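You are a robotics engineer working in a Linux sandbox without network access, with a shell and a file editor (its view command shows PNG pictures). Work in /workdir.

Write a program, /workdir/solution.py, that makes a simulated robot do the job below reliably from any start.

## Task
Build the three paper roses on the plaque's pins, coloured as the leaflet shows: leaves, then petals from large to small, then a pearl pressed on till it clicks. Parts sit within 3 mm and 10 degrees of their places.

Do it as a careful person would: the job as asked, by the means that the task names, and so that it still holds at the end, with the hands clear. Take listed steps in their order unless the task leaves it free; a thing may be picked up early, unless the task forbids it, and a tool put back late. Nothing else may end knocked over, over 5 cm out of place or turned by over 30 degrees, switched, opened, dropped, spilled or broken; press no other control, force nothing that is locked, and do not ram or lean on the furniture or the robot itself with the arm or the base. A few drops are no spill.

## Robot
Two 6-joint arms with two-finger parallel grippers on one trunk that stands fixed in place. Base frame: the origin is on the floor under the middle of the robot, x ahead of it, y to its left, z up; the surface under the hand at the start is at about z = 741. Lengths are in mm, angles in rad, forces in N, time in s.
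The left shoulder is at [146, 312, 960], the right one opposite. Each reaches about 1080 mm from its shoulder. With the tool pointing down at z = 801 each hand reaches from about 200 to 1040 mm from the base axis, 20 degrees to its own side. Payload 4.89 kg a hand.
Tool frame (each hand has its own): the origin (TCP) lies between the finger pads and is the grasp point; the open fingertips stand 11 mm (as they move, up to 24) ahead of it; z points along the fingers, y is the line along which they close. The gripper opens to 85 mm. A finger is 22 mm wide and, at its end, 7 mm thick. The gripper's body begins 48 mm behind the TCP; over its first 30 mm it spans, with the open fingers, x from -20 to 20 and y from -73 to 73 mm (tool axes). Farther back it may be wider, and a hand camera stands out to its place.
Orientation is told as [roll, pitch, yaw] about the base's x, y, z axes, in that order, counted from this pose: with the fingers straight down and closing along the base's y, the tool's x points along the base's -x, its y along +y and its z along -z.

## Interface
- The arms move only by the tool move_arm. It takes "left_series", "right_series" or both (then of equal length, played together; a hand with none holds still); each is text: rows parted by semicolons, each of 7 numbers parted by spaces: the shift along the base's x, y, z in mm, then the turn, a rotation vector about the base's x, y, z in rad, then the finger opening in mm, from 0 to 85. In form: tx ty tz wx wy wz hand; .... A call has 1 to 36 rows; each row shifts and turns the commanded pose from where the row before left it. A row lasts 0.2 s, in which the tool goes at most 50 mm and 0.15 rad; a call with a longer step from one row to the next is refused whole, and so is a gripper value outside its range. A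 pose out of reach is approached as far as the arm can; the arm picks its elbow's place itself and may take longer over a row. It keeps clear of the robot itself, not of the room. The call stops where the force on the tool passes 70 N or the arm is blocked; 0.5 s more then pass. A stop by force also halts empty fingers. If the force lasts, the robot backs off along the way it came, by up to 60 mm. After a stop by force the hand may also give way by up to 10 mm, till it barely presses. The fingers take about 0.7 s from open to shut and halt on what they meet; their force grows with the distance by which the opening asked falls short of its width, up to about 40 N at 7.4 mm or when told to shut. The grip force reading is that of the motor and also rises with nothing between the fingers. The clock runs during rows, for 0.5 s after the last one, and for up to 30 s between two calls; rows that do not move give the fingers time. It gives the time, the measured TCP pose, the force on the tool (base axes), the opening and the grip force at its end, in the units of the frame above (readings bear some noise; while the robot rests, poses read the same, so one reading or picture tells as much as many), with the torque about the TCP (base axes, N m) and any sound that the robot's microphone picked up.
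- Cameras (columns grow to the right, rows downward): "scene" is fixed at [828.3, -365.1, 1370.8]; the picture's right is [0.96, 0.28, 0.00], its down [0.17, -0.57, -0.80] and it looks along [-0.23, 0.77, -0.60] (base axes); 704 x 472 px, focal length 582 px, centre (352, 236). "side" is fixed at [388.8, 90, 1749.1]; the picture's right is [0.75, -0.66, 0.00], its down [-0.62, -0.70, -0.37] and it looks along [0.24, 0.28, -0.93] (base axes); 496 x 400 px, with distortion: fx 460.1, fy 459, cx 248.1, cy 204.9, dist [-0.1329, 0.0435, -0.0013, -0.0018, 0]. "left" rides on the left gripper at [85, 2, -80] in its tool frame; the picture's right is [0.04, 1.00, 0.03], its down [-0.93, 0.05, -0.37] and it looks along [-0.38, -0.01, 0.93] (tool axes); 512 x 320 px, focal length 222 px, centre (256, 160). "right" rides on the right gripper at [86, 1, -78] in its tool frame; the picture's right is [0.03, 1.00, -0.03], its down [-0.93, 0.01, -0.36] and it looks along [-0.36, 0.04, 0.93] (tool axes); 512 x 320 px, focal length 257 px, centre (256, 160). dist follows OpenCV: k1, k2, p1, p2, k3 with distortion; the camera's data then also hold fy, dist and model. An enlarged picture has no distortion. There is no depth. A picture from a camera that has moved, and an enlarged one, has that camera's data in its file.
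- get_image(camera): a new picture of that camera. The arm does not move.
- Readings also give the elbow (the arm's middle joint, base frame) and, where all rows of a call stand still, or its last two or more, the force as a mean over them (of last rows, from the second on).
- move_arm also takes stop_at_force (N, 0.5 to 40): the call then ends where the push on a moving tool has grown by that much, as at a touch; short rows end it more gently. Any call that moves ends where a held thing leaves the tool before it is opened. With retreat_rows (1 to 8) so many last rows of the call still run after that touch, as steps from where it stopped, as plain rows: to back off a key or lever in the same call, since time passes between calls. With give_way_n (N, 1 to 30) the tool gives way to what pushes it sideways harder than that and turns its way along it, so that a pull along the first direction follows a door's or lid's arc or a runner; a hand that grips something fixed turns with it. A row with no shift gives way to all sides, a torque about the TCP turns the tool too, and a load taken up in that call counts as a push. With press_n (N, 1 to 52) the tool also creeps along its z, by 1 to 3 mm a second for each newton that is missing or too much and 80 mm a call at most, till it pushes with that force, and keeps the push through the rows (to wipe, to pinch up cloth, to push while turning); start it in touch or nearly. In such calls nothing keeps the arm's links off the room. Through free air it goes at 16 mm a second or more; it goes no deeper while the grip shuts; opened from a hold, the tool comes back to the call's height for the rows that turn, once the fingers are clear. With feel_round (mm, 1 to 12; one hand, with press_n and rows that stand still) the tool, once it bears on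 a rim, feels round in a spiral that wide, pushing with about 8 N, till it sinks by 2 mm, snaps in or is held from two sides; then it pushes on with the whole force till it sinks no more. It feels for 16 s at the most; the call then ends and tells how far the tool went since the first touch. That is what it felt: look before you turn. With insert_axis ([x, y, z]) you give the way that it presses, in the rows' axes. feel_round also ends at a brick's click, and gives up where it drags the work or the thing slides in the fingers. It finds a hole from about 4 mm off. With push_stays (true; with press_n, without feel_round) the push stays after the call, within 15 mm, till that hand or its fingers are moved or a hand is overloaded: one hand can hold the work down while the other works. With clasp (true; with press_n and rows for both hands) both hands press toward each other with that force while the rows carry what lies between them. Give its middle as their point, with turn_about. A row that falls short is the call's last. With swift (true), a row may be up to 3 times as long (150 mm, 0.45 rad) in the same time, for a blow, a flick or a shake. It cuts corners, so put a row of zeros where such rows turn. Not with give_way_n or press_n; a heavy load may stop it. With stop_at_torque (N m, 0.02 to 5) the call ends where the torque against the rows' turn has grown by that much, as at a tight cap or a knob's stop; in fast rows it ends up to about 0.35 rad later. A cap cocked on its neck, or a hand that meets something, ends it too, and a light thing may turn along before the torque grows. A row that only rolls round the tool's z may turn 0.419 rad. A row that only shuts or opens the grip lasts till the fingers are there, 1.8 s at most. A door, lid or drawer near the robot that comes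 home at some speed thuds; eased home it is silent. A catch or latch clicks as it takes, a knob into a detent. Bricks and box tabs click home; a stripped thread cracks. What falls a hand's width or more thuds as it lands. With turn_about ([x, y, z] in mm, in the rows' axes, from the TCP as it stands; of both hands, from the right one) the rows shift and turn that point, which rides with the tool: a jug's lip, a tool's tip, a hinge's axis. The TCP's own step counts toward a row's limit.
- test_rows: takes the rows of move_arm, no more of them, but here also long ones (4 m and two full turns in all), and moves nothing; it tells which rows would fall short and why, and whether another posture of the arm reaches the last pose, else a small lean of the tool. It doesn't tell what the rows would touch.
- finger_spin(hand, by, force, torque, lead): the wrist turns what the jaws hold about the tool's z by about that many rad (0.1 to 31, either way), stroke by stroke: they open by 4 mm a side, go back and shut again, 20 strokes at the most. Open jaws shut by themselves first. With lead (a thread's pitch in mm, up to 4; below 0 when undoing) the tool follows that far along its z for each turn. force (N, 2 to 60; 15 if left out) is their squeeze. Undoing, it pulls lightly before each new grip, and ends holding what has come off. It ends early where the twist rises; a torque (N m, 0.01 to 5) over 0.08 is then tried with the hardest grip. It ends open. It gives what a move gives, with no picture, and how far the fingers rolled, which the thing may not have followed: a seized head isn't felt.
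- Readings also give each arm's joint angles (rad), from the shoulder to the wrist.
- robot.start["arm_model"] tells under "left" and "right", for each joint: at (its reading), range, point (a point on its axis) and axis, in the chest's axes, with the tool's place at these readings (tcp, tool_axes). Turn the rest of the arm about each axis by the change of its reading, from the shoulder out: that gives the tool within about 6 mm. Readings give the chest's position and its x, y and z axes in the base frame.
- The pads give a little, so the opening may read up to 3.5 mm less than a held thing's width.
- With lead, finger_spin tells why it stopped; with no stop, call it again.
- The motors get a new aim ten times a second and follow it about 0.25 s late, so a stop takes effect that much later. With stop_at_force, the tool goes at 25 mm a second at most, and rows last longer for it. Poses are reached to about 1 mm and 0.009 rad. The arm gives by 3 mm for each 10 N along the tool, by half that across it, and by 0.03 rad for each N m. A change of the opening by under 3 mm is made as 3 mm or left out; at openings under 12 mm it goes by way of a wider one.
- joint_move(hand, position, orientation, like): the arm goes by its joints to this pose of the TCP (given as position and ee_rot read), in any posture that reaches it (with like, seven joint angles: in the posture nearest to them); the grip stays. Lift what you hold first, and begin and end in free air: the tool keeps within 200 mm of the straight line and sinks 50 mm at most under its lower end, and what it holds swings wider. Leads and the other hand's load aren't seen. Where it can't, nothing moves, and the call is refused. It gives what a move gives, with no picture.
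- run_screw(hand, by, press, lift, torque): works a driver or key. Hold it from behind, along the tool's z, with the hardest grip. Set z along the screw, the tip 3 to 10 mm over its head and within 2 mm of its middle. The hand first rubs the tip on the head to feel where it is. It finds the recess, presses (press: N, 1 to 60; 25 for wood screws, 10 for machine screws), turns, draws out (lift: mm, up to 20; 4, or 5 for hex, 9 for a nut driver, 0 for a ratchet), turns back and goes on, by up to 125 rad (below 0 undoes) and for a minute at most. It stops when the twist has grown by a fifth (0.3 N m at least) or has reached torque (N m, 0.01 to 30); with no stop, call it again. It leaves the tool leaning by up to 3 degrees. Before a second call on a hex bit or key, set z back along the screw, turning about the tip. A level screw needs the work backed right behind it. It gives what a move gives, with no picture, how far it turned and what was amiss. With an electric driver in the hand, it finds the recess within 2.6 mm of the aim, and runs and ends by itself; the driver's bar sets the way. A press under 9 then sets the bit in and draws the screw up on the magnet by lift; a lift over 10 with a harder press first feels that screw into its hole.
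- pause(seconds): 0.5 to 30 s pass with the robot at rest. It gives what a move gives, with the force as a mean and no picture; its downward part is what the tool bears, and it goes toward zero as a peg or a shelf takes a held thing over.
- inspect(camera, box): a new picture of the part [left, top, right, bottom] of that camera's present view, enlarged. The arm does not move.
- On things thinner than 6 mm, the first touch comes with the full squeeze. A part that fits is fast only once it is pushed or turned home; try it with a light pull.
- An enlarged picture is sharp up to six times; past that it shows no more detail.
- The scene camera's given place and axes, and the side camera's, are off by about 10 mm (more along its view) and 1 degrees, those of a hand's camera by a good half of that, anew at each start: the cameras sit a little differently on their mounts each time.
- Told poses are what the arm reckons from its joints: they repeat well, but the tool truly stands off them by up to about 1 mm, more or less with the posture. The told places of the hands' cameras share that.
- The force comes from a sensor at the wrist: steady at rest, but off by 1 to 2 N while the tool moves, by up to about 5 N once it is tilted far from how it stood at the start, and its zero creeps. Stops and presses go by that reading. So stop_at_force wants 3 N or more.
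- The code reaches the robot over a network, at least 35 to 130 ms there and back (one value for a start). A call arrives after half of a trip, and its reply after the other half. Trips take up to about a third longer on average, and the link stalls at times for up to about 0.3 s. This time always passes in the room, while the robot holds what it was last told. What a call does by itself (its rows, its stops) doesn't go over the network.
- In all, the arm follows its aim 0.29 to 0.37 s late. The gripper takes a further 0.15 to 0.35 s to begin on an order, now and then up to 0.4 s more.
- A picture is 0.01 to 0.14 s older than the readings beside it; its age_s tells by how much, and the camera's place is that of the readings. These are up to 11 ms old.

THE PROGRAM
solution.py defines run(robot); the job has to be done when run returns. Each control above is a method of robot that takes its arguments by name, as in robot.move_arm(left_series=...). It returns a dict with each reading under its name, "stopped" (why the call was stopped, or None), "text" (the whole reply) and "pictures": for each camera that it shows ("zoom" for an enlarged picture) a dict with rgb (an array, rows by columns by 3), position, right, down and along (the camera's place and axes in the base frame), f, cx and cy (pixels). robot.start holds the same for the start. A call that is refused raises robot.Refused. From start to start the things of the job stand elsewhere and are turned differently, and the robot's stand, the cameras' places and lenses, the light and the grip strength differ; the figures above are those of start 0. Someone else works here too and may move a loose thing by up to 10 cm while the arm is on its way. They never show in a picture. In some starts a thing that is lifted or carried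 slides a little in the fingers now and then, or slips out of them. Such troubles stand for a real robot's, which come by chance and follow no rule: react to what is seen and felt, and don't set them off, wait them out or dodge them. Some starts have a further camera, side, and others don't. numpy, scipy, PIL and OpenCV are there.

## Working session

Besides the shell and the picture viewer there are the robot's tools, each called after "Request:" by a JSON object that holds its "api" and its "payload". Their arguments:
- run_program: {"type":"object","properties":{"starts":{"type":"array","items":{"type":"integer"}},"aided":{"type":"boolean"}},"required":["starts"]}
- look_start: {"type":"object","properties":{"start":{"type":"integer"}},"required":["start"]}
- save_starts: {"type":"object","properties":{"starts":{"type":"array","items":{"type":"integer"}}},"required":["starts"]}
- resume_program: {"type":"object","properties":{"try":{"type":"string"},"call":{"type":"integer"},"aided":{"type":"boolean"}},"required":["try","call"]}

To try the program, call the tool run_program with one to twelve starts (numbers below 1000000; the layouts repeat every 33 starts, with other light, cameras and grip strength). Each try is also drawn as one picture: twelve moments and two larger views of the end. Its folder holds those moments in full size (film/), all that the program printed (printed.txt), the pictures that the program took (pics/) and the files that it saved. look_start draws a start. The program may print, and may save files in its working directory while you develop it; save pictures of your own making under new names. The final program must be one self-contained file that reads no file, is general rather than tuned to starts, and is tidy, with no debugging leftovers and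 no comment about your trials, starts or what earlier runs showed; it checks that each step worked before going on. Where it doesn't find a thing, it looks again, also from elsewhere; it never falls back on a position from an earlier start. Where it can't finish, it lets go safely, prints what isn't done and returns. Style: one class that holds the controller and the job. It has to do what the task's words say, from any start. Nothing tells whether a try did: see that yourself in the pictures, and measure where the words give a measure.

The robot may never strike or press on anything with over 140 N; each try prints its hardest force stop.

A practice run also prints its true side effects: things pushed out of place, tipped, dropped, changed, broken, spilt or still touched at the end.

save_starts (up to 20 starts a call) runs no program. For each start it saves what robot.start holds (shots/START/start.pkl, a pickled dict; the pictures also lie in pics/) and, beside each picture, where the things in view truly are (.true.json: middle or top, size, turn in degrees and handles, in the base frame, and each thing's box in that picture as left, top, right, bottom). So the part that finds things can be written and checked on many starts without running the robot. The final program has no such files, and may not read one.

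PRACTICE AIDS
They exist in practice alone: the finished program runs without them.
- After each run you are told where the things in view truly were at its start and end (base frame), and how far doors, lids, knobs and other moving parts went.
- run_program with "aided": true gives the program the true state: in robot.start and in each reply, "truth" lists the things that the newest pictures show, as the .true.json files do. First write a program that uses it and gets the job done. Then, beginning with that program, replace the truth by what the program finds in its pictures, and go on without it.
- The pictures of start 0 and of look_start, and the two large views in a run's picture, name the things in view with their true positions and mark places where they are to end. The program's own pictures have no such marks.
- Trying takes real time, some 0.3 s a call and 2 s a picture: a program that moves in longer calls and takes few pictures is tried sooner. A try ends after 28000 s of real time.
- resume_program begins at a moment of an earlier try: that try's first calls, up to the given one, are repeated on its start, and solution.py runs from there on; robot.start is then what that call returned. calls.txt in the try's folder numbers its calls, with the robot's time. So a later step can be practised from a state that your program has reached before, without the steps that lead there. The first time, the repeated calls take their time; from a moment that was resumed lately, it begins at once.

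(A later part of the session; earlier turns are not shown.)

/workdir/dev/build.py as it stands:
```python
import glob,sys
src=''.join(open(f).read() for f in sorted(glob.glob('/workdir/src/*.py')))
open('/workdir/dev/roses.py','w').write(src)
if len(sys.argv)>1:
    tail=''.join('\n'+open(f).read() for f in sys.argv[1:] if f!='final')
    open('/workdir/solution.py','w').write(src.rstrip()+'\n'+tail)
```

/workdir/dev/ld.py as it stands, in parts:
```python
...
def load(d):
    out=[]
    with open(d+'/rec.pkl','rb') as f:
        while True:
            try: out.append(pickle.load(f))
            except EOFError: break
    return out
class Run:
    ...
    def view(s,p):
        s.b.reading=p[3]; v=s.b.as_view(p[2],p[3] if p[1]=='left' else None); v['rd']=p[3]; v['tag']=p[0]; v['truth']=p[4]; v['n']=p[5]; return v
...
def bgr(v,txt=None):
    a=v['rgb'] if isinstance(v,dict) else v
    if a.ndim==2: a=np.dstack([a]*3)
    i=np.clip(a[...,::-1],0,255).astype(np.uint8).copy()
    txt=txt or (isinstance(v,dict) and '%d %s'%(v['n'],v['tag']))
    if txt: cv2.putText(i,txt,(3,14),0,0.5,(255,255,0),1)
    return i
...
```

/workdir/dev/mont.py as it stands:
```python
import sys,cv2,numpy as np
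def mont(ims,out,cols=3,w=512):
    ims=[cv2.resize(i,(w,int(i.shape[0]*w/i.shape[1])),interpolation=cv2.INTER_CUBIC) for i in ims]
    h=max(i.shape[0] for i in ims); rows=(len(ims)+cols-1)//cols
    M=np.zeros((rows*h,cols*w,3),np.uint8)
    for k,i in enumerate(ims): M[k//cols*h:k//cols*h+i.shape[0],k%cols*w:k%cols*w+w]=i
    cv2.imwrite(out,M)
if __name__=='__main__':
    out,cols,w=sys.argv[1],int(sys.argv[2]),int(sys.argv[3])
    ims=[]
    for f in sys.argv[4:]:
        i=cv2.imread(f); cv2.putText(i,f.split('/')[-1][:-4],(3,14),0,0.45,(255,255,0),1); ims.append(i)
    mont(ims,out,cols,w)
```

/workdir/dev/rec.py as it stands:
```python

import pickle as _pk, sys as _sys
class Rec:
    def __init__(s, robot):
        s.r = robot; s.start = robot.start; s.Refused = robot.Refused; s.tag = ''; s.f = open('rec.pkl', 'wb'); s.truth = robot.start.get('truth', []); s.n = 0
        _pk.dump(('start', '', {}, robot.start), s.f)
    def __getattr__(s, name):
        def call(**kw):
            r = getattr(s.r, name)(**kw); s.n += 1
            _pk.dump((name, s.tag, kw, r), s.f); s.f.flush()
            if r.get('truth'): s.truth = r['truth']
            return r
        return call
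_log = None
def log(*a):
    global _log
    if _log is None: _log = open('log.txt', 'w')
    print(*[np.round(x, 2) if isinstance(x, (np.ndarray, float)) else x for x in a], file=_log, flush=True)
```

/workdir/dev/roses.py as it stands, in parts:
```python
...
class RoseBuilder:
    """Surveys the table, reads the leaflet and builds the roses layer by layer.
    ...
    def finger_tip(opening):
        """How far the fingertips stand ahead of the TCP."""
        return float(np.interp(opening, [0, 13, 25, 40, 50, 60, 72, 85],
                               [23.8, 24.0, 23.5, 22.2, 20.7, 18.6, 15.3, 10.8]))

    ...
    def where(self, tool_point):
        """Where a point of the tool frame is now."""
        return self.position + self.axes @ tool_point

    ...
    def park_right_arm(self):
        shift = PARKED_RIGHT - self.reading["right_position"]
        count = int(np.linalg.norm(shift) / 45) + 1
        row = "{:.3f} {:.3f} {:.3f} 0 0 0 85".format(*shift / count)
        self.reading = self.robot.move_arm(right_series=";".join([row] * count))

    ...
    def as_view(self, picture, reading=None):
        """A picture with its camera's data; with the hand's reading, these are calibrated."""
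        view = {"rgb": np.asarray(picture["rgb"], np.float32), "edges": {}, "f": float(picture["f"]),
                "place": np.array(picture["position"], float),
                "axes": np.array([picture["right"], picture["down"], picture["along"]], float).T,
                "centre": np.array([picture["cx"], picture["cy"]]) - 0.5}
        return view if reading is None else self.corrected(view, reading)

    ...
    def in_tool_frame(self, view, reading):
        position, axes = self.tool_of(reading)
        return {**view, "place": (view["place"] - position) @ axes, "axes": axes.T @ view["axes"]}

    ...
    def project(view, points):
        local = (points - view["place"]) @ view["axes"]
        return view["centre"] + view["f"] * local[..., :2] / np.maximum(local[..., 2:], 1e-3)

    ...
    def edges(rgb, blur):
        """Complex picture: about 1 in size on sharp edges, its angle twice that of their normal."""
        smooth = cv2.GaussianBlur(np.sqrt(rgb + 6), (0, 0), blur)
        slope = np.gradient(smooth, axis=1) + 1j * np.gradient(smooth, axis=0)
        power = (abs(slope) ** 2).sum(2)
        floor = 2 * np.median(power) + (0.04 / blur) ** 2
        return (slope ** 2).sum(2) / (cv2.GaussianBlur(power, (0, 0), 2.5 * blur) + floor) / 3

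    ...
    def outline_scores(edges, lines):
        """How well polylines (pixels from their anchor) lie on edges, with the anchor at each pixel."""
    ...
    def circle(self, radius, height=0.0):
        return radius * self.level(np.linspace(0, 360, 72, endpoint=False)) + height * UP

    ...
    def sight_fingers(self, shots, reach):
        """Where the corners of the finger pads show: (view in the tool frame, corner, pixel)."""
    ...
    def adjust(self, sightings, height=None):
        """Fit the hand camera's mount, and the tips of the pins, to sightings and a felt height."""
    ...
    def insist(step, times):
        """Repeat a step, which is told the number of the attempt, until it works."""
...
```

View /workdir/runs/041_start510541/film.png

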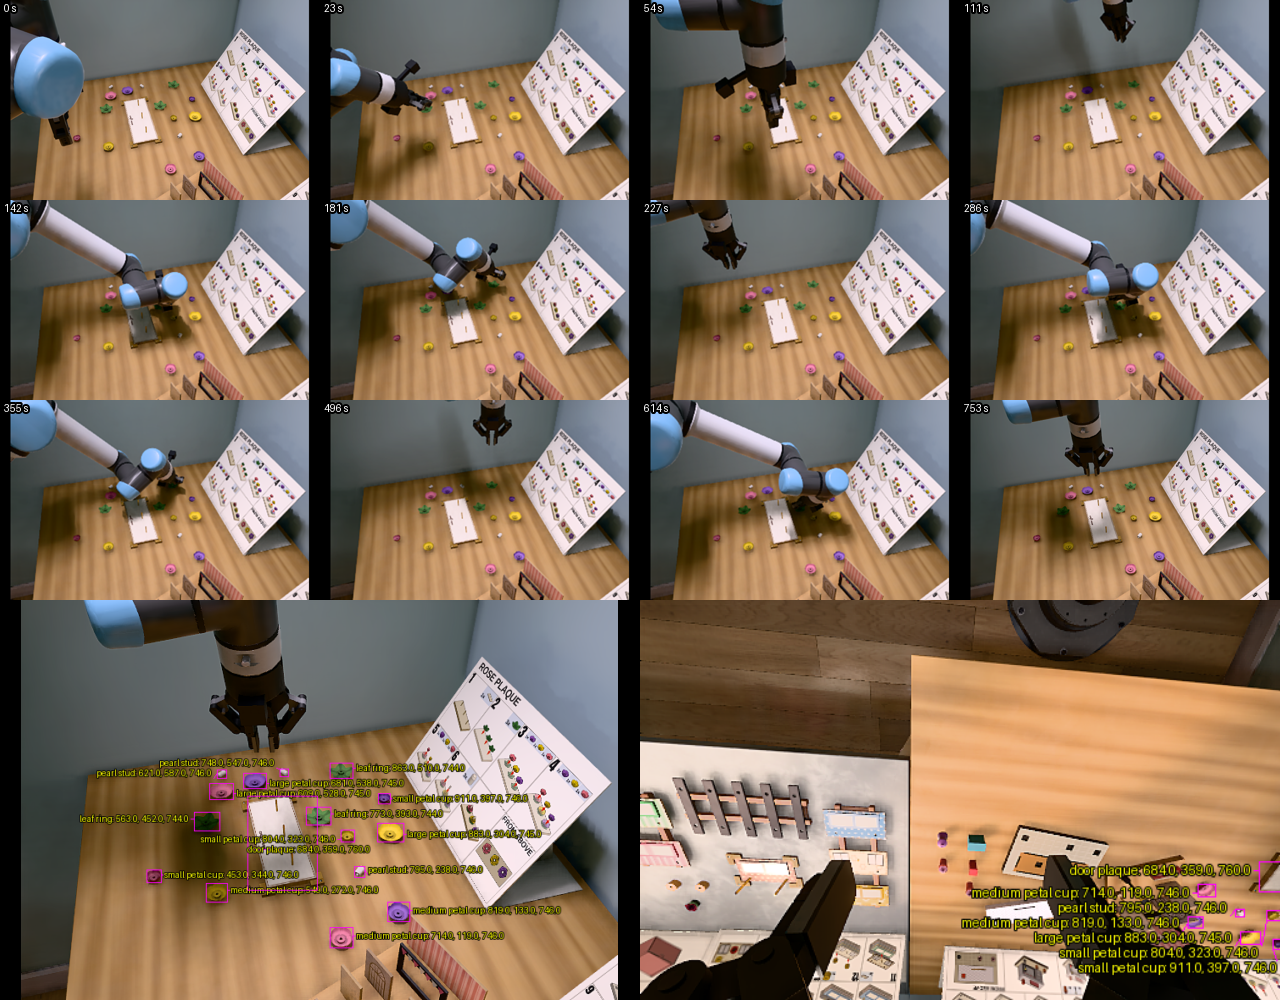

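```bash
cd /workdir && python3 dev/build.py dev/rec.py dev/trace.py && cat dev/show.py dev/resume.py dev/ld.py
```

```text
import sys; sys.path.insert(0,'/workdir/dev')
from ld import *
R=Run('/workdir/runs/'+sys.argv[1]); ns=[int(x) for x in sys.argv[3:]]
ims=[bgr(R.view(p)) for n in ns for p in R.pics if p[5]==n]
c=int(sys.argv[2]); mont(ims,'/tmp/m.png',c,min(512,1400//c))
"""usage: resume.py statefile [tail files...]: solution.py that skips the survey"""
import sys,pickle,base64,subprocess,zlib
st=pickle.load(open(sys.argv[1],'rb'))
for k in ('reading','mount','heard'): st.pop(k,None)
open('/tmp/_st.py','w').write('''
import base64 as _b, zlib as _z
def _survey(self):
    self.__dict__.update(_pk.loads(_z.decompress(_b.b64decode(%r))))
RoseBuilder.survey = _survey
_init = RoseBuilder.__init__
def _i(self, robot):
    robot.start = {**_pk.loads(_z.decompress(_b.b64decode(%r))), **robot.pause(seconds=0.5), 'pictures': robot.get_image(camera='left')['pictures']}
    _init(self, robot)
RoseBuilder.__init__ = _i
'''%(base64.b64encode(zlib.compress(pickle.dumps(st))), base64.b64encode(zlib.compress(pickle.dumps({k:v for k,v in pickle.load(open(sys.argv[1].rsplit('/',1)[0]+'/rec.pkl','rb'))[3].items() if k not in('pictures','truth')})))))
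subprocess.run(['python3','/workdir/dev/build.py','/workdir/dev/rec.py','/workdir/dev/trace.py','/tmp/_st.py',*sys.argv[2:]])
import sys,pickle,glob,time,cv2,numpy as np
sys.path.insert(0,'/workdir/dev')
from roses import *
from mont import mont
np.set_printoptions(suppress=True,linewidth=200,precision=2)
class F: pass
def load(d):
    out=[]
    with open(d+'/rec.pkl','rb') as f:
        while True:
            try: out.append(pickle.load(f))
            except EOFError: break
    return out
class Run:
    def __init__(s,d):
        s.d=d; s.rec=load(d); r=F(); r.start=s.rec[0][3] if 'left' in s.rec[0][3].get('pictures',{}) and 'arm_model' in s.rec[0][3] else {**pickle.load(open('/workdir/shots/0/start.pkl','rb')),**s.rec[1][3],'pictures':s.rec[2][3]['pictures']}; s.b=RoseBuilder(r); s.pics=[]; rd=r.start; s.T={}
        for i,(name,tag,kw,rep) in enumerate(s.rec):
            if 'left_position' in rep: rd=rep
            for t in rep.get('truth') or []: s.T[(t['name'],tuple(t['centre']))]=t
            if name in('get_image','inspect'): s.pics.append((tag,kw['camera'],list(rep['pictures'].values())[0],rd,rep.get('truth'),i))
    def view(s,p):
        s.b.reading=p[3]; v=s.b.as_view(p[2],p[3] if p[1]=='left' else None); v['rd']=p[3]; v['tag']=p[0]; v['truth']=p[4]; v['n']=p[5]; return v
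    def views(s,pre): return [s.view(p) for p in s.pics if p[0].startswith(pre)]
def bgr(v,txt=None):
    a=v['rgb'] if isinstance(v,dict) else v
    if a.ndim==2: a=np.dstack([a]*3)
    i=np.clip(a[...,::-1],0,255).astype(np.uint8).copy()
    txt=txt or (isinstance(v,dict) and '%d %s'%(v['n'],v['tag']))
    if txt: cv2.putText(i,txt,(3,14),0,0.5,(255,255,0),1)
    return i
def calib18(R):
    b=R.b
    shots=[(p[2],p[3],side) for g in (70,40) for side,p in zip((-1,1),[p for p in R.pics if p[0]=='fing%d'%g][1:])]
    for reach in (16,5): f=b.sight_fingers(shots,reach); m=b.adjust(f,[])
    pl=[t for t in R.T.values() if 'plaque' in t['name']][0]; b.table=pl['foot_top_z'][0]; b.plaque=(np.array([*pl['centre'][:2],b.table+11]),pl['yaw']+180)
    return len(f),m
```

Request:
{"api": "run_program", "payload": {"starts": [510541,272600,405336], "aided": true}}

```text
start 510541: the program ran to its end; ended at 129 s after 98 calls; force stops 0; side effects: none; picture: runs/042_start510541/film.png
truly, at the start (base frame, mm): leaf ring middle [877.0, 514.0, 744.0], turned 125.0 degrees; leaf ring middle [577.0, 461.0, 744.0], turned 76.0 degrees; leaf ring middle [780.0, 408.0, 744.0], turned -10.0 degrees; large petal cup middle [609.0, 528.0, 745.0], turned -108.0 degrees; large petal cup middle [883.0, 304.0, 745.0], turned -26.0 degrees; large petal cup middle [681.0, 538.0, 745.0], turned -178.0 degrees; medium petal cup middle [714.0, 119.0, 746.0], turned 35.0 degrees; medium petal cup middle [549.0, 272.0, 746.0], turned -2.0 degrees; medium petal cup middle [819.0, 133.0, 746.0], turned 5.0 degrees; small petal cup middle [453.0, 344.0, 746.0], turned 141.0 degrees; small petal cup middle [804.0, 323.0, 746.0], turned -4.0 degrees; small petal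 cup middle [911.0, 397.0, 746.0], turned 108.0 degrees; pearl stud middle [748.0, 547.0, 746.0], turned 110.0 degrees; pearl stud middle [621.0, 587.0, 746.0], turned 34.0 degrees; pearl stud middle [795.0, 238.0, 746.0], turned -144.0 degrees; short shop wall middle [688.0, 12.0, 783.0], turned -75.0 degrees
truly, at the end (base frame, mm): leaf ring middle [877.0, 514.0, 744.0], turned 125.0 degrees; leaf ring middle [577.0, 461.0, 744.0], turned 76.0 degrees; leaf ring middle [780.0, 408.0, 744.0], turned -10.0 degrees; large petal cup middle [609.0, 528.0, 745.0], turned -108.0 degrees; large petal cup middle [883.0, 304.0, 745.0], turned -26.0 degrees; large petal cup middle [681.0, 538.0, 745.0], turned -178.0 degrees; medium petal cup middle [714.0, 119.0, 746.0], turned 35.0 degrees; medium petal cup middle [549.0, 272.0, 746.0], turned -2.0 degrees; medium petal cup middle [819.0, 133.0, 746.0], turned 5.0 degrees; small petal cup middle [453.0, 344.0, 746.0], turned 141.0 degrees; small petal cup middle [804.0, 323.0, 746.0], turned -4.0 degrees; small petal cup middle [911.0, 397.0, 746.0], turned 108.0 degrees; pearl stud middle [748.0, 547.0, 746.0], turned 110.0 degrees; pearl stud middle [621.0, 587.0, 746.0], turned 34.0 degrees; pearl stud middle [795.0, 238.0, 746.0], turned -144.0 degrees; gate panel middle [731.0, 19.0, 783.0], turned -75.0 degrees
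again: the plaque is not felt
again: the leaflet's view from above cannot be read
again: the leaflet's view from above cannot be read
again: the leaflet's view from above cannot be read
again: the leaflet's view from above cannot be read
again: the leaflet's view from above cannot be read
trouble: the leaflet's view from above cannot be read
not done: the left rose lacks: leaf, large, medium, small, pearl
not done: the middle rose lacks: leaf, large, medium, small, pearl
not done: the right rose lacks: leaf, large, medium, small, pearl

start 272600: the program ran to its end; ended at 954 s after 665 calls; force stops 0; side effects: none; picture: runs/042_start272600/film.png
truly, at the start (base frame, mm): leaf ring middle [760.0, 323.0, 736.0], turned 99.0 degrees; leaf ring middle [628.0, 302.0, 736.0], turned -96.0 degrees; leaf ring middle [889.0, -149.0, 736.0], turned 63.0 degrees; large petal cup middle [509.0, -21.0, 738.0], turned -90.0 degrees; large petal cup middle [785.0, -31.0, 738.0], turned -134.0 degrees; large petal cup middle [509.0, 275.0, 738.0], turned -117.0 degrees; medium petal cup middle [903.0, 86.0, 738.0], turned 107.0 degrees; medium petal cup middle [897.0, 332.0, 738.0], turned 129.0 degrees; medium petal cup middle [861.0, 288.0, 738.0], turned -168.0 degrees; small petal cup middle [867.0, 208.0, 738.0], turned -136.0 degrees; small petal cup middle [682.0, -79.0, 738.0], turned -30.0 degrees; small petal cup middle [623.0, 124.0, 738.0], turned -71.0 degrees; pearl stud middle [856.0, 392.0, 738.0], turned -18.0 degrees; pearl stud middle [1038.0, 264.0, 738.0], turned 58.0 degrees; pearl stud middle [905.0, -33.0, 738.0], turned 64.0 degrees; short shop wall middle [682.0, -178.0, 777.0], turned -86.0 degrees
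truly, at the end (base frame, mm): leaf ring middle [776.0, 232.0, 748.0], turned 112.0 degrees; leaf ring middle [761.0, 159.0, 748.0], turned -101.0 degrees; leaf ring middle [748.0, 87.0, 748.0], turned 114.0 degrees; large petal cup middle [776.0, 233.0, 755.0], turned -100.0 degrees; large petal cup middle [761.0, 160.0, 755.0], turned -102.0 degrees; large petal cup middle [748.0, 87.0, 755.0], turned -102.0 degrees; medium petal cup middle [777.0, 232.0, 761.0], turned 118.0 degrees; medium petal cup middle [762.0, 160.0, 761.0], turned -172.0 degrees; medium petal cup middle [748.0, 87.0, 761.0], turned -175.0 degrees; small petal cup middle [777.0, 233.0, 767.0], turned 174.0 degrees; small petal cup middle [762.0, 160.0, 767.0], turned -10.0 degrees; small petal cup middle [747.0, 87.0, 767.0], turned -102.0 degrees; pearl stud middle [776.0, 232.0, 777.0], turned 85.0 degrees; pearl stud middle [747.0, 87.0, 777.0], turned 98.0 degrees; pearl stud middle [762.0, 160.0, 777.0], turned 47.0 degrees; door plaque middle [752.0, 162.0, 753.0], turned -101.0 degrees
all three roses are built
spin [-3, 0, -1, 1, -1, -1, 3, 1, -2, 5, 1, -1] tilt 0

start 405336: the program ran to its end; ended at 931 s after 611 calls; force stops 0; side effects: none; picture: runs/042_start405336/film.png
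truly, at the start (base frame, mm): leaf ring middle [978.0, 308.0, 735.0], turned -73.0 degrees; leaf ring middle [957.0, 129.0, 735.0], turned -88.0 degrees; leaf ring middle [641.0, 321.0, 735.0], turned 86.0 degrees; large petal cup middle [863.0, 399.0, 736.0], turned 3.0 degrees; large petal cup middle [787.0, 424.0, 736.0], turned -50.0 degrees; large petal cup middle [838.0, 206.0, 736.0], turned -179.0 degrees; medium petal cup middle [760.0, -1.0, 737.0], turned 70.0 degrees; medium petal cup middle [908.0, -14.0, 737.0], turned -5.0 degrees; medium petal cup middle [1009.0, 429.0, 737.0], turned -51.0 degrees; small petal cup middle [917.0, 205.0, 737.0], turned 19.0 degrees; small petal cup middle [636.0, 86.0, 737.0], turned 102.0 degrees; small petal cup middle [674.0, 198.0, 737.0], turned -165.0 degrees; pearl stud middle [875.0, 41.0, 737.0], turned 45.0 degrees; pearl stud middle [838.0, 79.0, 737.0], turned -149.0 degrees; pearl stud middle [761.0, 374.0, 737.0], turned -89.0 degrees; short shop wall middle [692.0, -131.0, 776.0], turned -106.0 degrees
truly, at the end (base frame, mm): leaf ring middle [748.0, 135.0, 746.0], turned -95.0 degrees; leaf ring middle [756.0, 206.0, 746.0], turned -96.0 degrees; leaf ring middle [763.0, 277.0, 746.0], turned 49.0 degrees; large petal cup middle [763.0, 276.0, 753.0], turned 24.0 degrees; large petal cup middle [756.0, 206.0, 753.0], turned -36.0 degrees; large petal cup middle [749.0, 135.0, 753.0], turned -156.0 degrees; medium petal cup middle [764.0, 276.0, 759.0], turned 121.0 degrees; medium petal cup middle [756.0, 206.0, 759.0], turned -97.0 degrees; medium petal cup middle [749.0, 135.0, 759.0], turned -20.0 degrees; small petal cup middle [764.0, 277.0, 765.0], turned 84.0 degrees; small petal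 cup middle [756.0, 206.0, 765.0], turned 80.0 degrees; small petal cup middle [749.0, 135.0, 765.0], turned -97.0 degrees; pearl stud middle [748.0, 135.0, 774.0], turned 62.0 degrees; pearl stud middle [756.0, 206.0, 774.0], turned 76.0 degrees; pearl stud middle [763.0, 276.0, 774.0], turned 121.0 degrees; door plaque middle [747.0, 207.0, 751.0], turned -96.0 degrees
all three roses are built
spin [1, 0, 1, 0, 0, 0, 1, -1, 4, 0, -4, -1] tilt 0
```

```bash
cd /workdir && cat runs/042_start510541/log.txt | cut -c1-200 | head -30; python3 - <<'E'
import sys; sys.path.insert(0,'dev')
from ld import *
R=Run('runs/042_start510541')
print([(p[5],p[1][0]) for p in R.pics])
E
python3 dev/show.py 042_start510541 5 3 7 8 10 11 13 15 16 17 19 20 21 23 24 25
```

```text
6 set_fingers 70 -> None 70.5 0.1N
9 set_fingers 30 -> None 30.5 0.0N
12 set_fingers 14 -> None 14.3 0.0N
28 lower 750.13 3 0.60 -> False err 0.75
32 set_fingers 70 -> None 70.7 0.1N
35 set_fingers 30 -> None 30.8 0.0N
38 set_fingers 14 -> None 13.5 0.2N
54 lower 747.45 3 0.60 -> True err 3.43
97 survey TROUBLE the leaflet's view from above cannot be read
[(2, 'l'), (3, 'l'), (4, 's'), (7, 'l'), (8, 'l'), (10, 'l'), (11, 'l'), (13, 'l'), (15, 'l'), (16, 'l'), (17, 'l'), (19, 'l'), (20, 'l'), (21, 'l'), (23, 'l'), (24, 'l'), (25, 'l'), (26, 'l'), (29, 'l'), (30, 's'), (33, 'l'), (34, 'l'), (36, 'l'), (37, 'l'), (39, 'l'), (41, 'l'), (42, 'l'), (43, 'l'), (45, 'l'), (46, 'l'), (47, 'l'), (49, 'l'), (50, 'l'), (51, 'l'), (52, 'l'), (57, 'l'), (59, 'l'), (61, 'l'), (63, 'l'), (65, 'l'), (67, 'l'), (69, 'l'), (71, 'l'), (73, 'l'), (75, 'l'), (77, 'l'), (79, 'l'), (81, 'l'), (83, 'l'), (85, 'l'), (87, 'l'), (89, 'l'), (91, 'l'), (93, 'l'), (95, 'l'), (97, 'l'), (98, 'l')]
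```

View /tmp/m.png

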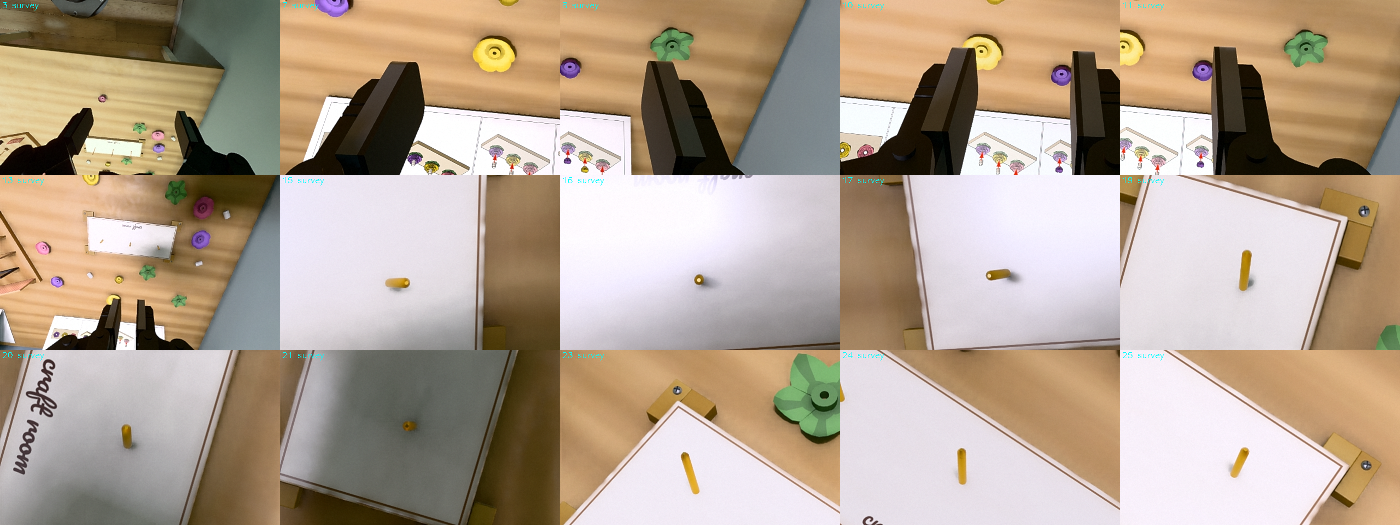

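```bash
cd /workdir && python3 dev/build.py && cat > dev/replay.py <<'E'
import sys; sys.path.insert(0,'/workdir/dev')
from ld import *
class Done(Exception): pass
class Replay:
    class Refused(Exception): pass
    def __init__(s,d,limit=200):
        s.rec=[]
        with open(d+'/rec.pkl','rb') as f:
            for _ in range(limit):
                try: s.rec.append(pickle.load(f))
                except EOFError: break
        s.start=s.rec[0][3]; s.n=0
    def __getattr__(s,name):
        def call(**kw):
            s.n+=1
            if s.n>=len(s.rec) or s.rec[s.n][0]!=name: raise Done(f'{s.n} {name}')
            return s.rec[s.n][3]
        return call
E
cat > /tmp/t.py <<'E'
import sys; sys.path.insert(0,'/workdir/dev')
from replay import *
r=Replay('runs/'+sys.argv[1]); b=RoseBuilder(r)
ims=[]
m0=RoseBuilder.match
def m(self,view,anchor,shape,reach,blur=1.0):
    s,p=m0(self,view,anchor,shape,reach,blur)
    im=bgr(view,'%d s%.2f r%d'%(r.n,s,reach)); mid=self.project(view,anchor)
    for l in shape:
        for q in self.project(view,anchor+l)-mid+p: cv2.circle(im,tuple(int(round(x)) for x in q),1,(0,255,0),-1)
    cv2.circle(im,tuple(int(x) for x in mid),3,(0,0,255),-1)
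    if reach in(16,5,3): ims.append(im)
    return s,p
RoseBuilder.match=m
a0=RoseBuilder.adjust
def a(self,s,h=None):
    x=a0(self,s,h); print(r.n,len(s),h,'mis %.2f'%x,self.mount_shift,np.degrees(Rotation.from_matrix(self.mount_turn).as_rotvec()),self.pins.ravel()); return x
RoseBuilder.adjust=a
try:
    b.park_right_arm(); b.insist(b.locate_wall,3); b.insist(b.locate_plaque,4)
except Done as e: print('done',e)
print(b.table,b.scale,b.plaque)
mont(ims[:8]+ims[17:25],'/tmp/m.png',4,400)
E
python3 /tmp/t.py 042_start510541
```

```text
11 4 None mis 1.77 [ 1.54  0.75 -3.47] [ 0.62 -0.02 -4.43] []
11 4 None mis 1.72 [ 1.05  0.98 -2.97] [ 0.61 -0.02 -3.93] []
17 7 None mis 0.01 [ 1.05  0.98 -2.97] [ 0.61 -0.02 -3.93] [694.66 421.62 782.29 694.01 352.09 783.43 692.74 283.05 782.97]
21 10 None mis 0.32 [-1.57  0.62 -5.15] [ 0.4   1.59 -4.01] [690.   416.11 812.99 689.11 353.37 809.89 688.07 290.33 808.91]
25 13 None mis 0.90 [-0.63 -2.28 -3.77] [-0.83  0.82 -4.59] [692.66 425.99 786.65 691.92 357.08 787.56 691.   289.15 786.99]
again: the plaque is not felt
37 4 None mis 1.34 [ 1.55  1.24 -2.86] [ 0.62 -0.02 -3.8 ] []
37 4 None mis 1.45 [ 1.3   1.3  -2.62] [ 0.62 -0.02 -3.78] []
43 7 None mis 0.01 [ 1.29  1.3  -2.63] [ 0.62 -0.01 -3.78] [694.01 420.69 789.08 692.57 352.91 790.32 691.36 285.09 789.36]
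47 10 None mis 0.18 [-0.21  0.7  -3.95] [ 0.36  0.93 -3.94] [690.49 418.45 804.8  689.25 354.03 803.07 688.09 289.35 803.1 ]
51 13 None mis 0.74 [ 0.49 -2.   -3.29] [-0.72  0.45 -4.51] [693.2  427.16 783.26 691.93 357.48 785.3  690.86 288.95 785.48]
55 13 780.115222170147 mis 0.64 [ 0.38 -0.61 -2.59] [-0.84  0.26 -3.49] [695.45 427.7  780.1  693.2  357.86 780.15 691.06 288.28 780.14]
739.7418816252224 0.9606106265535072 (array([682.98, 357.63, 755.45]), np.float64(89.0317741979291))
```

View /tmp/m.png

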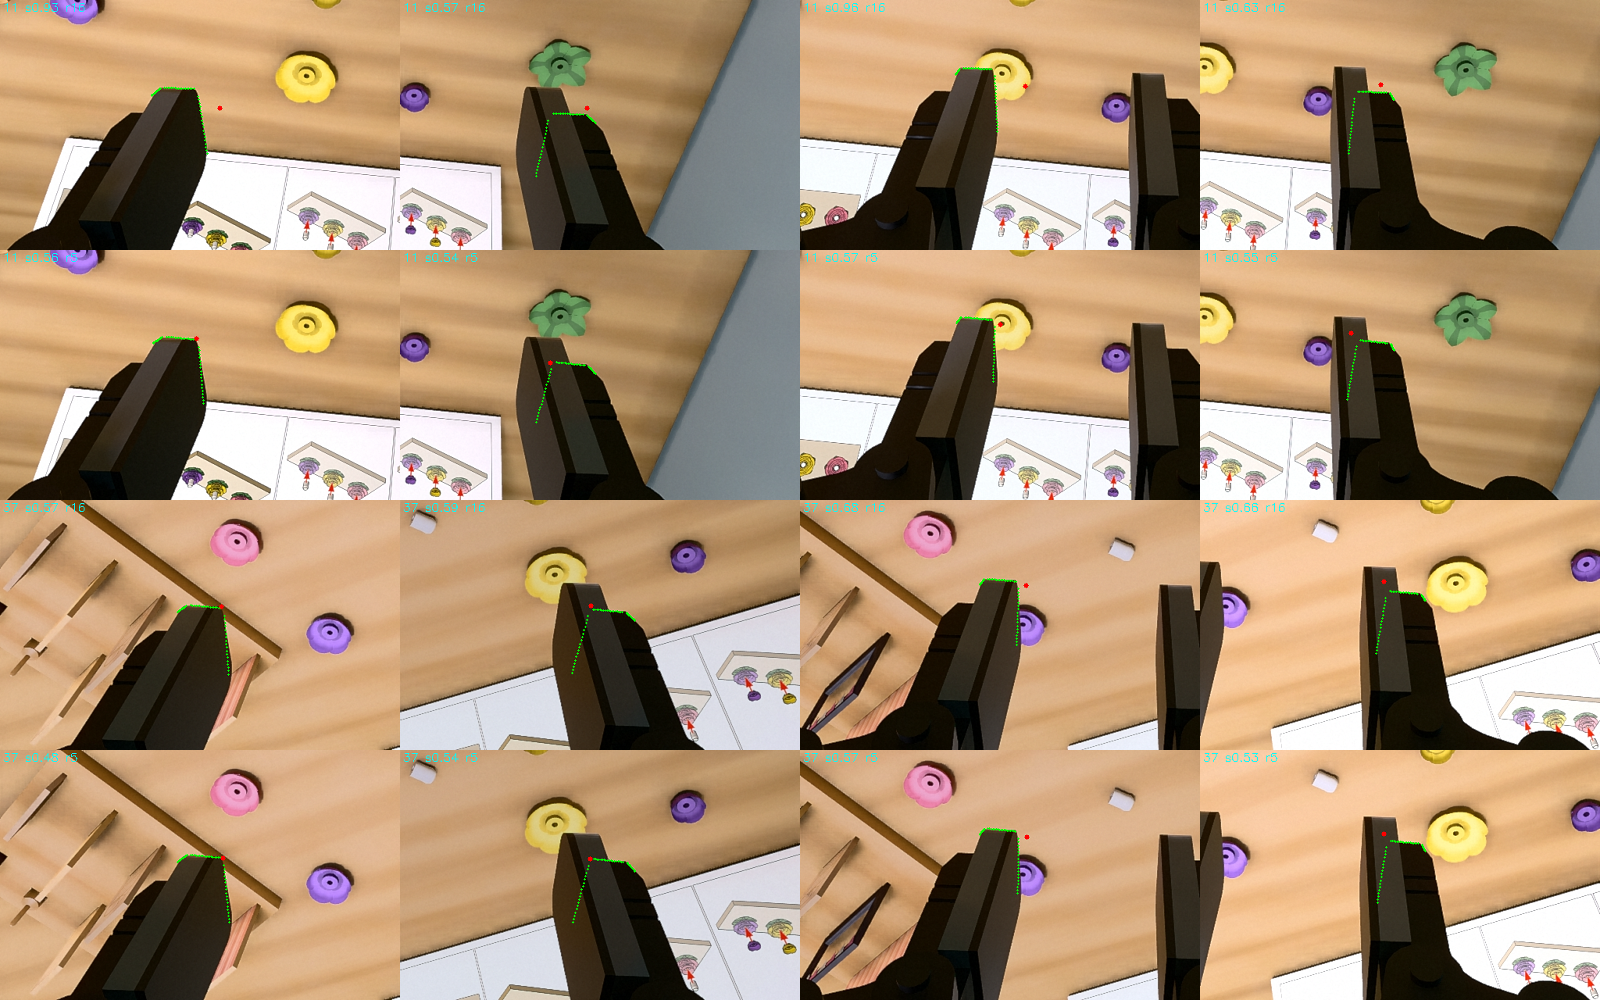

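```bash
cd /workdir && python3 - <<'E'
import sys,glob,pickle; sys.path.insert(0,'dev')
from ld import *
D={}
for f in sorted(glob.glob('runs/*/state.pkl')):
    try: s=pickle.load(open(f,'rb'))
    except Exception as e: continue
    D[f.split('start')[1].split('/')[0]]=(f.split('/')[1],s['mount_shift'],np.degrees(Rotation.from_matrix(s['mount_turn']).as_rotvec()))
A=np.array([np.r_[v[1],v[2]] for v in D.values()])
print(len(A),'mean',A.mean(0),'sd',A.std(0),'max',abs(A).max(0))
print(np.sort(np.linalg.norm(A[:,:3],axis=1)).round(0))
print([v[0] for v in D.values()])
E
du -sh runs; df -h . | tail -1; nproc
```

```text
53 mean [ 0.09  0.27 -0.4   0.01 -0.01 -0.02] sd [4.15 2.98 7.05 0.29 0.36 0.32] max [ 9.29  7.76 17.38  0.74  0.8   0.78]
[ 2.  3.  3.  3.  4.  4.  4.  4.  4.  4.  4.  5.  5.  5.  5.  5.  5.  5.  5.  6.  6.  6.  7.  7.  7.  7.  7.  7.  7.  7.  8.  8.  8.  8.  8.  9.  9.  9. 10. 10. 10. 11. 11. 11. 11. 11. 13. 14. 14.
 14. 15. 18. 20.]
['027_start10', '028_start17', '028_start19', '023_start3', '026_start5', '027_start7', '027_start9', '020_start0', '026_start1', '022_start2', '023_start4', '026_start6', '027_start11', '027_start12', '027_start8', '028_start16', '028_start20', '028_start29', '028_start43', '029_start13', '029_start14', '029_start15', '029_start18', '029_start22', '029_start24', '029_start32', '029_start53', '030_start21', '030_start23', '030_start25', '034_start132', '034_start134', '034_start135', '034_start136', '034_start153', '034_start155', '034_start157', '038_start158', '034_start159', '034_start160', '034_start162', '034_start163', '038_start10237', '038_start215530', '038_start24518', '038_start31907', '038_start91775', '040_start708357', '040_start803362', '040_start805401', '040_start863153', '042_start272600', '042_start405336']
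13G	runs
/dev/vda        252G   15G   67G  19% /
2
```

```bash
cd /workdir && cat > /tmp/c.py <<'E'
import sys,os; sys.path.insert(0,'/workdir/dev')
from replay import *
D={}
for f in sorted(glob.glob('runs/0[2-4]*/rec.pkl')):
    d=os.path.dirname(f)
    if int(d[5:8])<26: continue
    r=Replay(d,16)
    if 'arm_model' not in r.start or 'left' not in r.start.get('pictures',{}): continue
    rd=r.start; shots=[]
    for name,tag,kw,rep in r.rec[1:]:
        if 'left_position' in rep: rd=rep
        if name=='inspect' and len(shots)<4: shots.append((rep['pictures']['zoom'],{k:v for k,v in rd.items() if k.startswith('left_')},(-1,1)[len(shots)%2]))
    if len(shots)==4 and abs(shots[0][1]['left_opening']-70)<2: D[d.split('start')[1]]=({k:v for k,v in r.start.items() if k!='pictures'}|{'pictures':{'left':r.start['pictures']['left']}},shots)
pickle.dump(D,open('/tmp/fing.pkl','wb')); print(len(D))
E
python3 /tmp/c.py && cat > /tmp/t2.py <<'E'
import sys,os; sys.path.insert(0,'/workdir/dev')
from replay import *
D=pickle.load(open('/tmp/fing.pkl','rb'))
m0=RoseBuilder.match; S=[]
def m(self,view,anchor,shape,reach,blur=1.0):
    s,p=m0(self,view,anchor,shape,reach,min(blur,2.4)); mid=self.project(view,anchor)
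    S.append((s,np.linalg.norm(p-mid)*((anchor-view['place'])@view['axes'][:,2])/view['f'])); return s,p
RoseBuilder.match=m
for k,(st,shots) in D.items():
    r=F(); r.start=st; b=RoseBuilder(r); S.clear()
    for reach in (30,5):
        f=b.sight_fingers(shots,reach); mis=b.adjust(f)
    print(k,' '.join('%d'%(100*s) for s,_ in S),'| off %.0f'%max(d for _,d in S[:4]),'mis %.2f'%mis,b.mount_shift.round(0))
E
python3 /tmp/t2.py
```

```text
50
1 87 77 64 87 68 68 84 70 | off 6 mis 0.33 [ 2. -5. -4.]
5 84 87 74 76 67 68 87 77 | off 3 mis 0.70 [ 6.  0. -9.]
6 99 78 77 59 73 75 71 83 | off 27 mis 0.06 [ 1.  4. -9.]
10 70 79 77 89 61 63 71 82 | off 5 mis 0.19 [3. 2. 3.]
11 82 64 92 61 69 66 83 76 | off 7 mis 0.07 [-2. -6.  4.]
12 69 82 72 65 66 66 81 59 | off 8 mis 0.08 [3. 4. 6.]
7 93 84 89 92 70 70 90 77 | off 5 mis 0.11 [-0. -4. -5.]
8 67 74 66 81 52 66 80 81 | off 7 mis 0.14 [2. 3. 7.]
9 87 83 84 88 64 67 73 79 | off 4 mis 0.17 [ 3. -1.  1.]
16 80 81 87 56 60 64 71 59 | off 7 mis 0.20 [ 2.  1. -2.]
17 67 71 78 74 63 63 80 77 | off 7 mis 0.04 [3. 1. 7.]
19 86 89 85 73 65 70 80 80 | off 6 mis 0.13 [ 1.  2. -9.]
20 72 70 87 64 67 67 83 78 | off 6 mis 0.11 [-3. -4.  4.]
29 67 82 77 64 63 68 72 78 | off 8 mis 0.05 [-1.  7. -2.]
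43 76 80 63 67 74 72 79 76 | off 8 mis 0.08 [  2.   1. -13.]
13 89 82 60 90 67 68 61 78 | off 1 mis 0.17 [ 1. -1. -0.]
14 75 88 76 69 66 72 66 80 | off 4 mis 0.19 [ 1.  4. -2.]
15 76 78 84 80 70 65 73 70 | off 5 mis 0.09 [-5.  2.  0.]
18 66 68 75 74 66 70 80 68 | off 6 mis 0.15 [0. 3. 5.]
22 65 74 62 80 67 72 72 83 | off 9 mis 0.16 [-9.  4.  5.]
24 76 95 67 95 64 74 73 78 | off 11 mis 0.24 [ -4.  -3. -11.]
32 94 88 84 96 72 65 83 75 | off 2 mis 0.26 [ 3.  0. -4.]
53 96 91 84 79 71 72 78 85 | off 7 mis 0.11 [  0.   0. -10.]
21 83 88 71 91 71 70 89 74 | off 5 mis 0.09 [ 1. -4. -4.]
23 94 85 76 91 68 64 76 75 | off 4 mis 0.25 [ 7. -1. -3.]
25 85 91 88 82 67 70 82 80 | off 2 mis 0.03 [ 3.  0. -4.]
132 87 76 73 66 72 68 78 72 | off 6 mis 0.06 [ 7.  1. -8.]
134 70 73 64 60 65 65 77 73 | off 10 mis 0.14 [-6. -0.  9.]
135 83 75 80 59 62 66 69 64 | off 11 mis 0.23 [ 8.  5. -1.]
136 68 65 80 56 63 61 75 58 | off 7 mis 0.16 [-4.  2.  3.]
153 71 71 85 65 67 64 86 71 | off 6 mis 0.08 [-4. -3.  7.]
155 93 71 79 77 67 63 82 81 | off 3 mis 0.65 [ 5. -0. -5.]
157 71 63 69 67 73 64 73 72 | off 22 mis 0.12 [-5. -8. 18.]
158 88 81 71 75 70 64 81 83 | off 6 mis 0.11 [ 2. -1. -9.]
159 69 89 66 70 62 70 66 77 | off 6 mis 0.09 [0. 6. 1.]
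160 87 92 71 86 72 66 82 79 | off 3 mis 0.08 [ 4. -0. -7.]
162 82 73 92 71 71 65 83 69 | off 4 mis 0.06 [ 0. -3.  4.]
163 81 72 89 92 75 65 76 77 | off 8 mis 0.03 [-7.  0. -2.]
10237 77 78 91 92 67 69 82 80 | off 3 mis 0.23 [-4. -0.  0.]
215530 69 76 73 78 63 67 79 75 | off 2 mis 0.19 [-2.  1.  4.]
24518 94 77 60 80 75 71 69 70 | off 4 mis 0.15 [-1. -3. -3.]
31907 72 73 87 63 65 68 79 59 | off 9 mis 0.11 [-2.  0.  3.]
91775 72 59 92 71 70 58 87 81 | off 6 mis 0.07 [ 1. -1.  5.]
708357 68 66 79 79 65 61 79 72 | off 4 mis 0.09 [-1.  4.  0.]
803362 73 66 91 82 69 59 80 76 | off 1 mis 0.18 [-2.  0.  3.]
805401 77 73 77 65 64 71 89 84 | off 8 mis 0.11 [  5.   3. -12.]
863153 87 78 89 61 63 68 71 78 | off 5 mis 0.16 [ 8.  1. -4.]
272600 84 89 94 89 67 70 85 81 | off 3 mis 0.04 [ 1.  2. -1.]
405336 70 66 68 61 67 63 59 66 | off 12 mis 0.16 [-8. -1. 11.]
510541 93 57 96 63 56 54 57 55 | off 7 mis 1.72 [ 1.  1. -3.]
```

```bash
cd /workdir && cat > /tmp/t3.py <<'E'
import sys,os; sys.path.insert(0,'/workdir/dev')
from replay import *
D=pickle.load(open('/tmp/fing.pkl','rb'))
def sil(rgb):
    g=np.uint8(np.sqrt(cv2.GaussianBlur(rgb,(0,0),1).max(2)*255))
    t,m=cv2.threshold(g,0,255,cv2.THRESH_OTSU)
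    return np.dstack([m.astype(np.float32)]*3)
def maps(b,shot,var):
    picture,reading,side=shot
    view=b.in_tool_frame(b.as_view(picture,reading),reading); op=reading['left_opening']
    corner=np.array([9.1,side*op/2,b.finger_tip(op)])
    knots=np.array([[2,side*6.8,-5],[0,side*6.8,0],[0,0,0],[-18,0,0]])
    shape=[np.linspace(a,c,22)[2:-2] for a,c in zip(knots,knots[1:])]
    if var in 'BD': shape=shape[1:]
    rgb=sil(view['rgb']) if var in 'CD' else view['rgb']
    mid=b.project(view,corner); k=view['f']/((corner-view['place'])@view['axes'][:,2])
    sc=b.outline_scores(b.edges(rgb,2.33),[b.project(view,corner+l)-mid for l in shape])
    rows,cols=np.indices(sc.shape)
    return np.where(np.hypot(cols-mid[0],rows-mid[1])<20*k,sc,-1),mid,k,view
out={v:[] for v in 'ABCD'}; ims=[]
for key,(st,shots) in D.items():
    r=F(); r.start=st; b=RoseBuilder(r); t=RoseBuilder(r)
    if key=='510541': t.mount_shift=np.array([-2.,8,4])
    for reach in (6 if key=='510541' else 16,5): mis=t.adjust(t.sight_fingers(shots,reach))
    if key=='510541': print(t.mount_shift,mis)
    for sh in shots:
        true=maps(t,sh,'A')[1]
        for v in out:
            sc,mid,k,view=maps(b,sh,v); rows,cols=np.indices(sc.shape); d=np.hypot(cols-true[0],rows-true[1])/k
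            out[v].append((sc[d<2].max()-sc[d>4.5].max(),sc[d<2].max(),key,len(ims)))
        ims.append((view['rgb']))
for v,o in out.items():
    print(v,[('%.2f/%.2f'%(m,s),k) for m,s,k,_ in sorted(o)[:7]],'median %.2f'%np.median([m[0] for m in o]),'min true %.2f'%min(m[1] for m in o))
w=[x[3] for x in sorted(out['D'])[:4]]
mont([bgr(ims[i]) for i in w]+[bgr(sil(ims[i])) for i in w],'/tmp/m.png',4,350)
E
python3 /tmp/t3.py
```

```text
[-1.82  8.01  3.61] 6.408092723368599
A [('-0.43/0.50', '510541'), ('-0.43/0.24', '510541'), ('-0.22/0.22', '510541'), ('-0.15/0.52', '8'), ('-0.12/0.54', '132'), ('-0.11/0.49', '135'), ('-0.07/0.61', '405336')] median 0.21 min true 0.22
B [('-0.75/0.25', '510541'), ('-0.49/0.23', '510541'), ('-0.43/0.38', '510541'), ('-0.06/0.63', '135'), ('-0.05/0.87', '6'), ('-0.03/0.37', '510541'), ('-0.01/0.83', '24')] median 0.48 min true 0.23
C [('-0.48/0.50', '510541'), ('-0.20/0.21', '510541'), ('-0.20/0.33', '510541'), ('-0.09/0.53', '510541'), ('-0.08/0.59', '8'), ('0.00/0.55', '24'), ('0.03/0.69', '157')] median 0.33 min true 0.21
D [('-0.85/0.23', '510541'), ('-0.63/0.30', '510541'), ('-0.42/0.15', '510541'), ('-0.20/0.33', '510541'), ('0.22/0.83', '8'), ('0.23/0.64', '24'), ('0.32/0.84', '405336')] median 0.61 min true 0.15
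```

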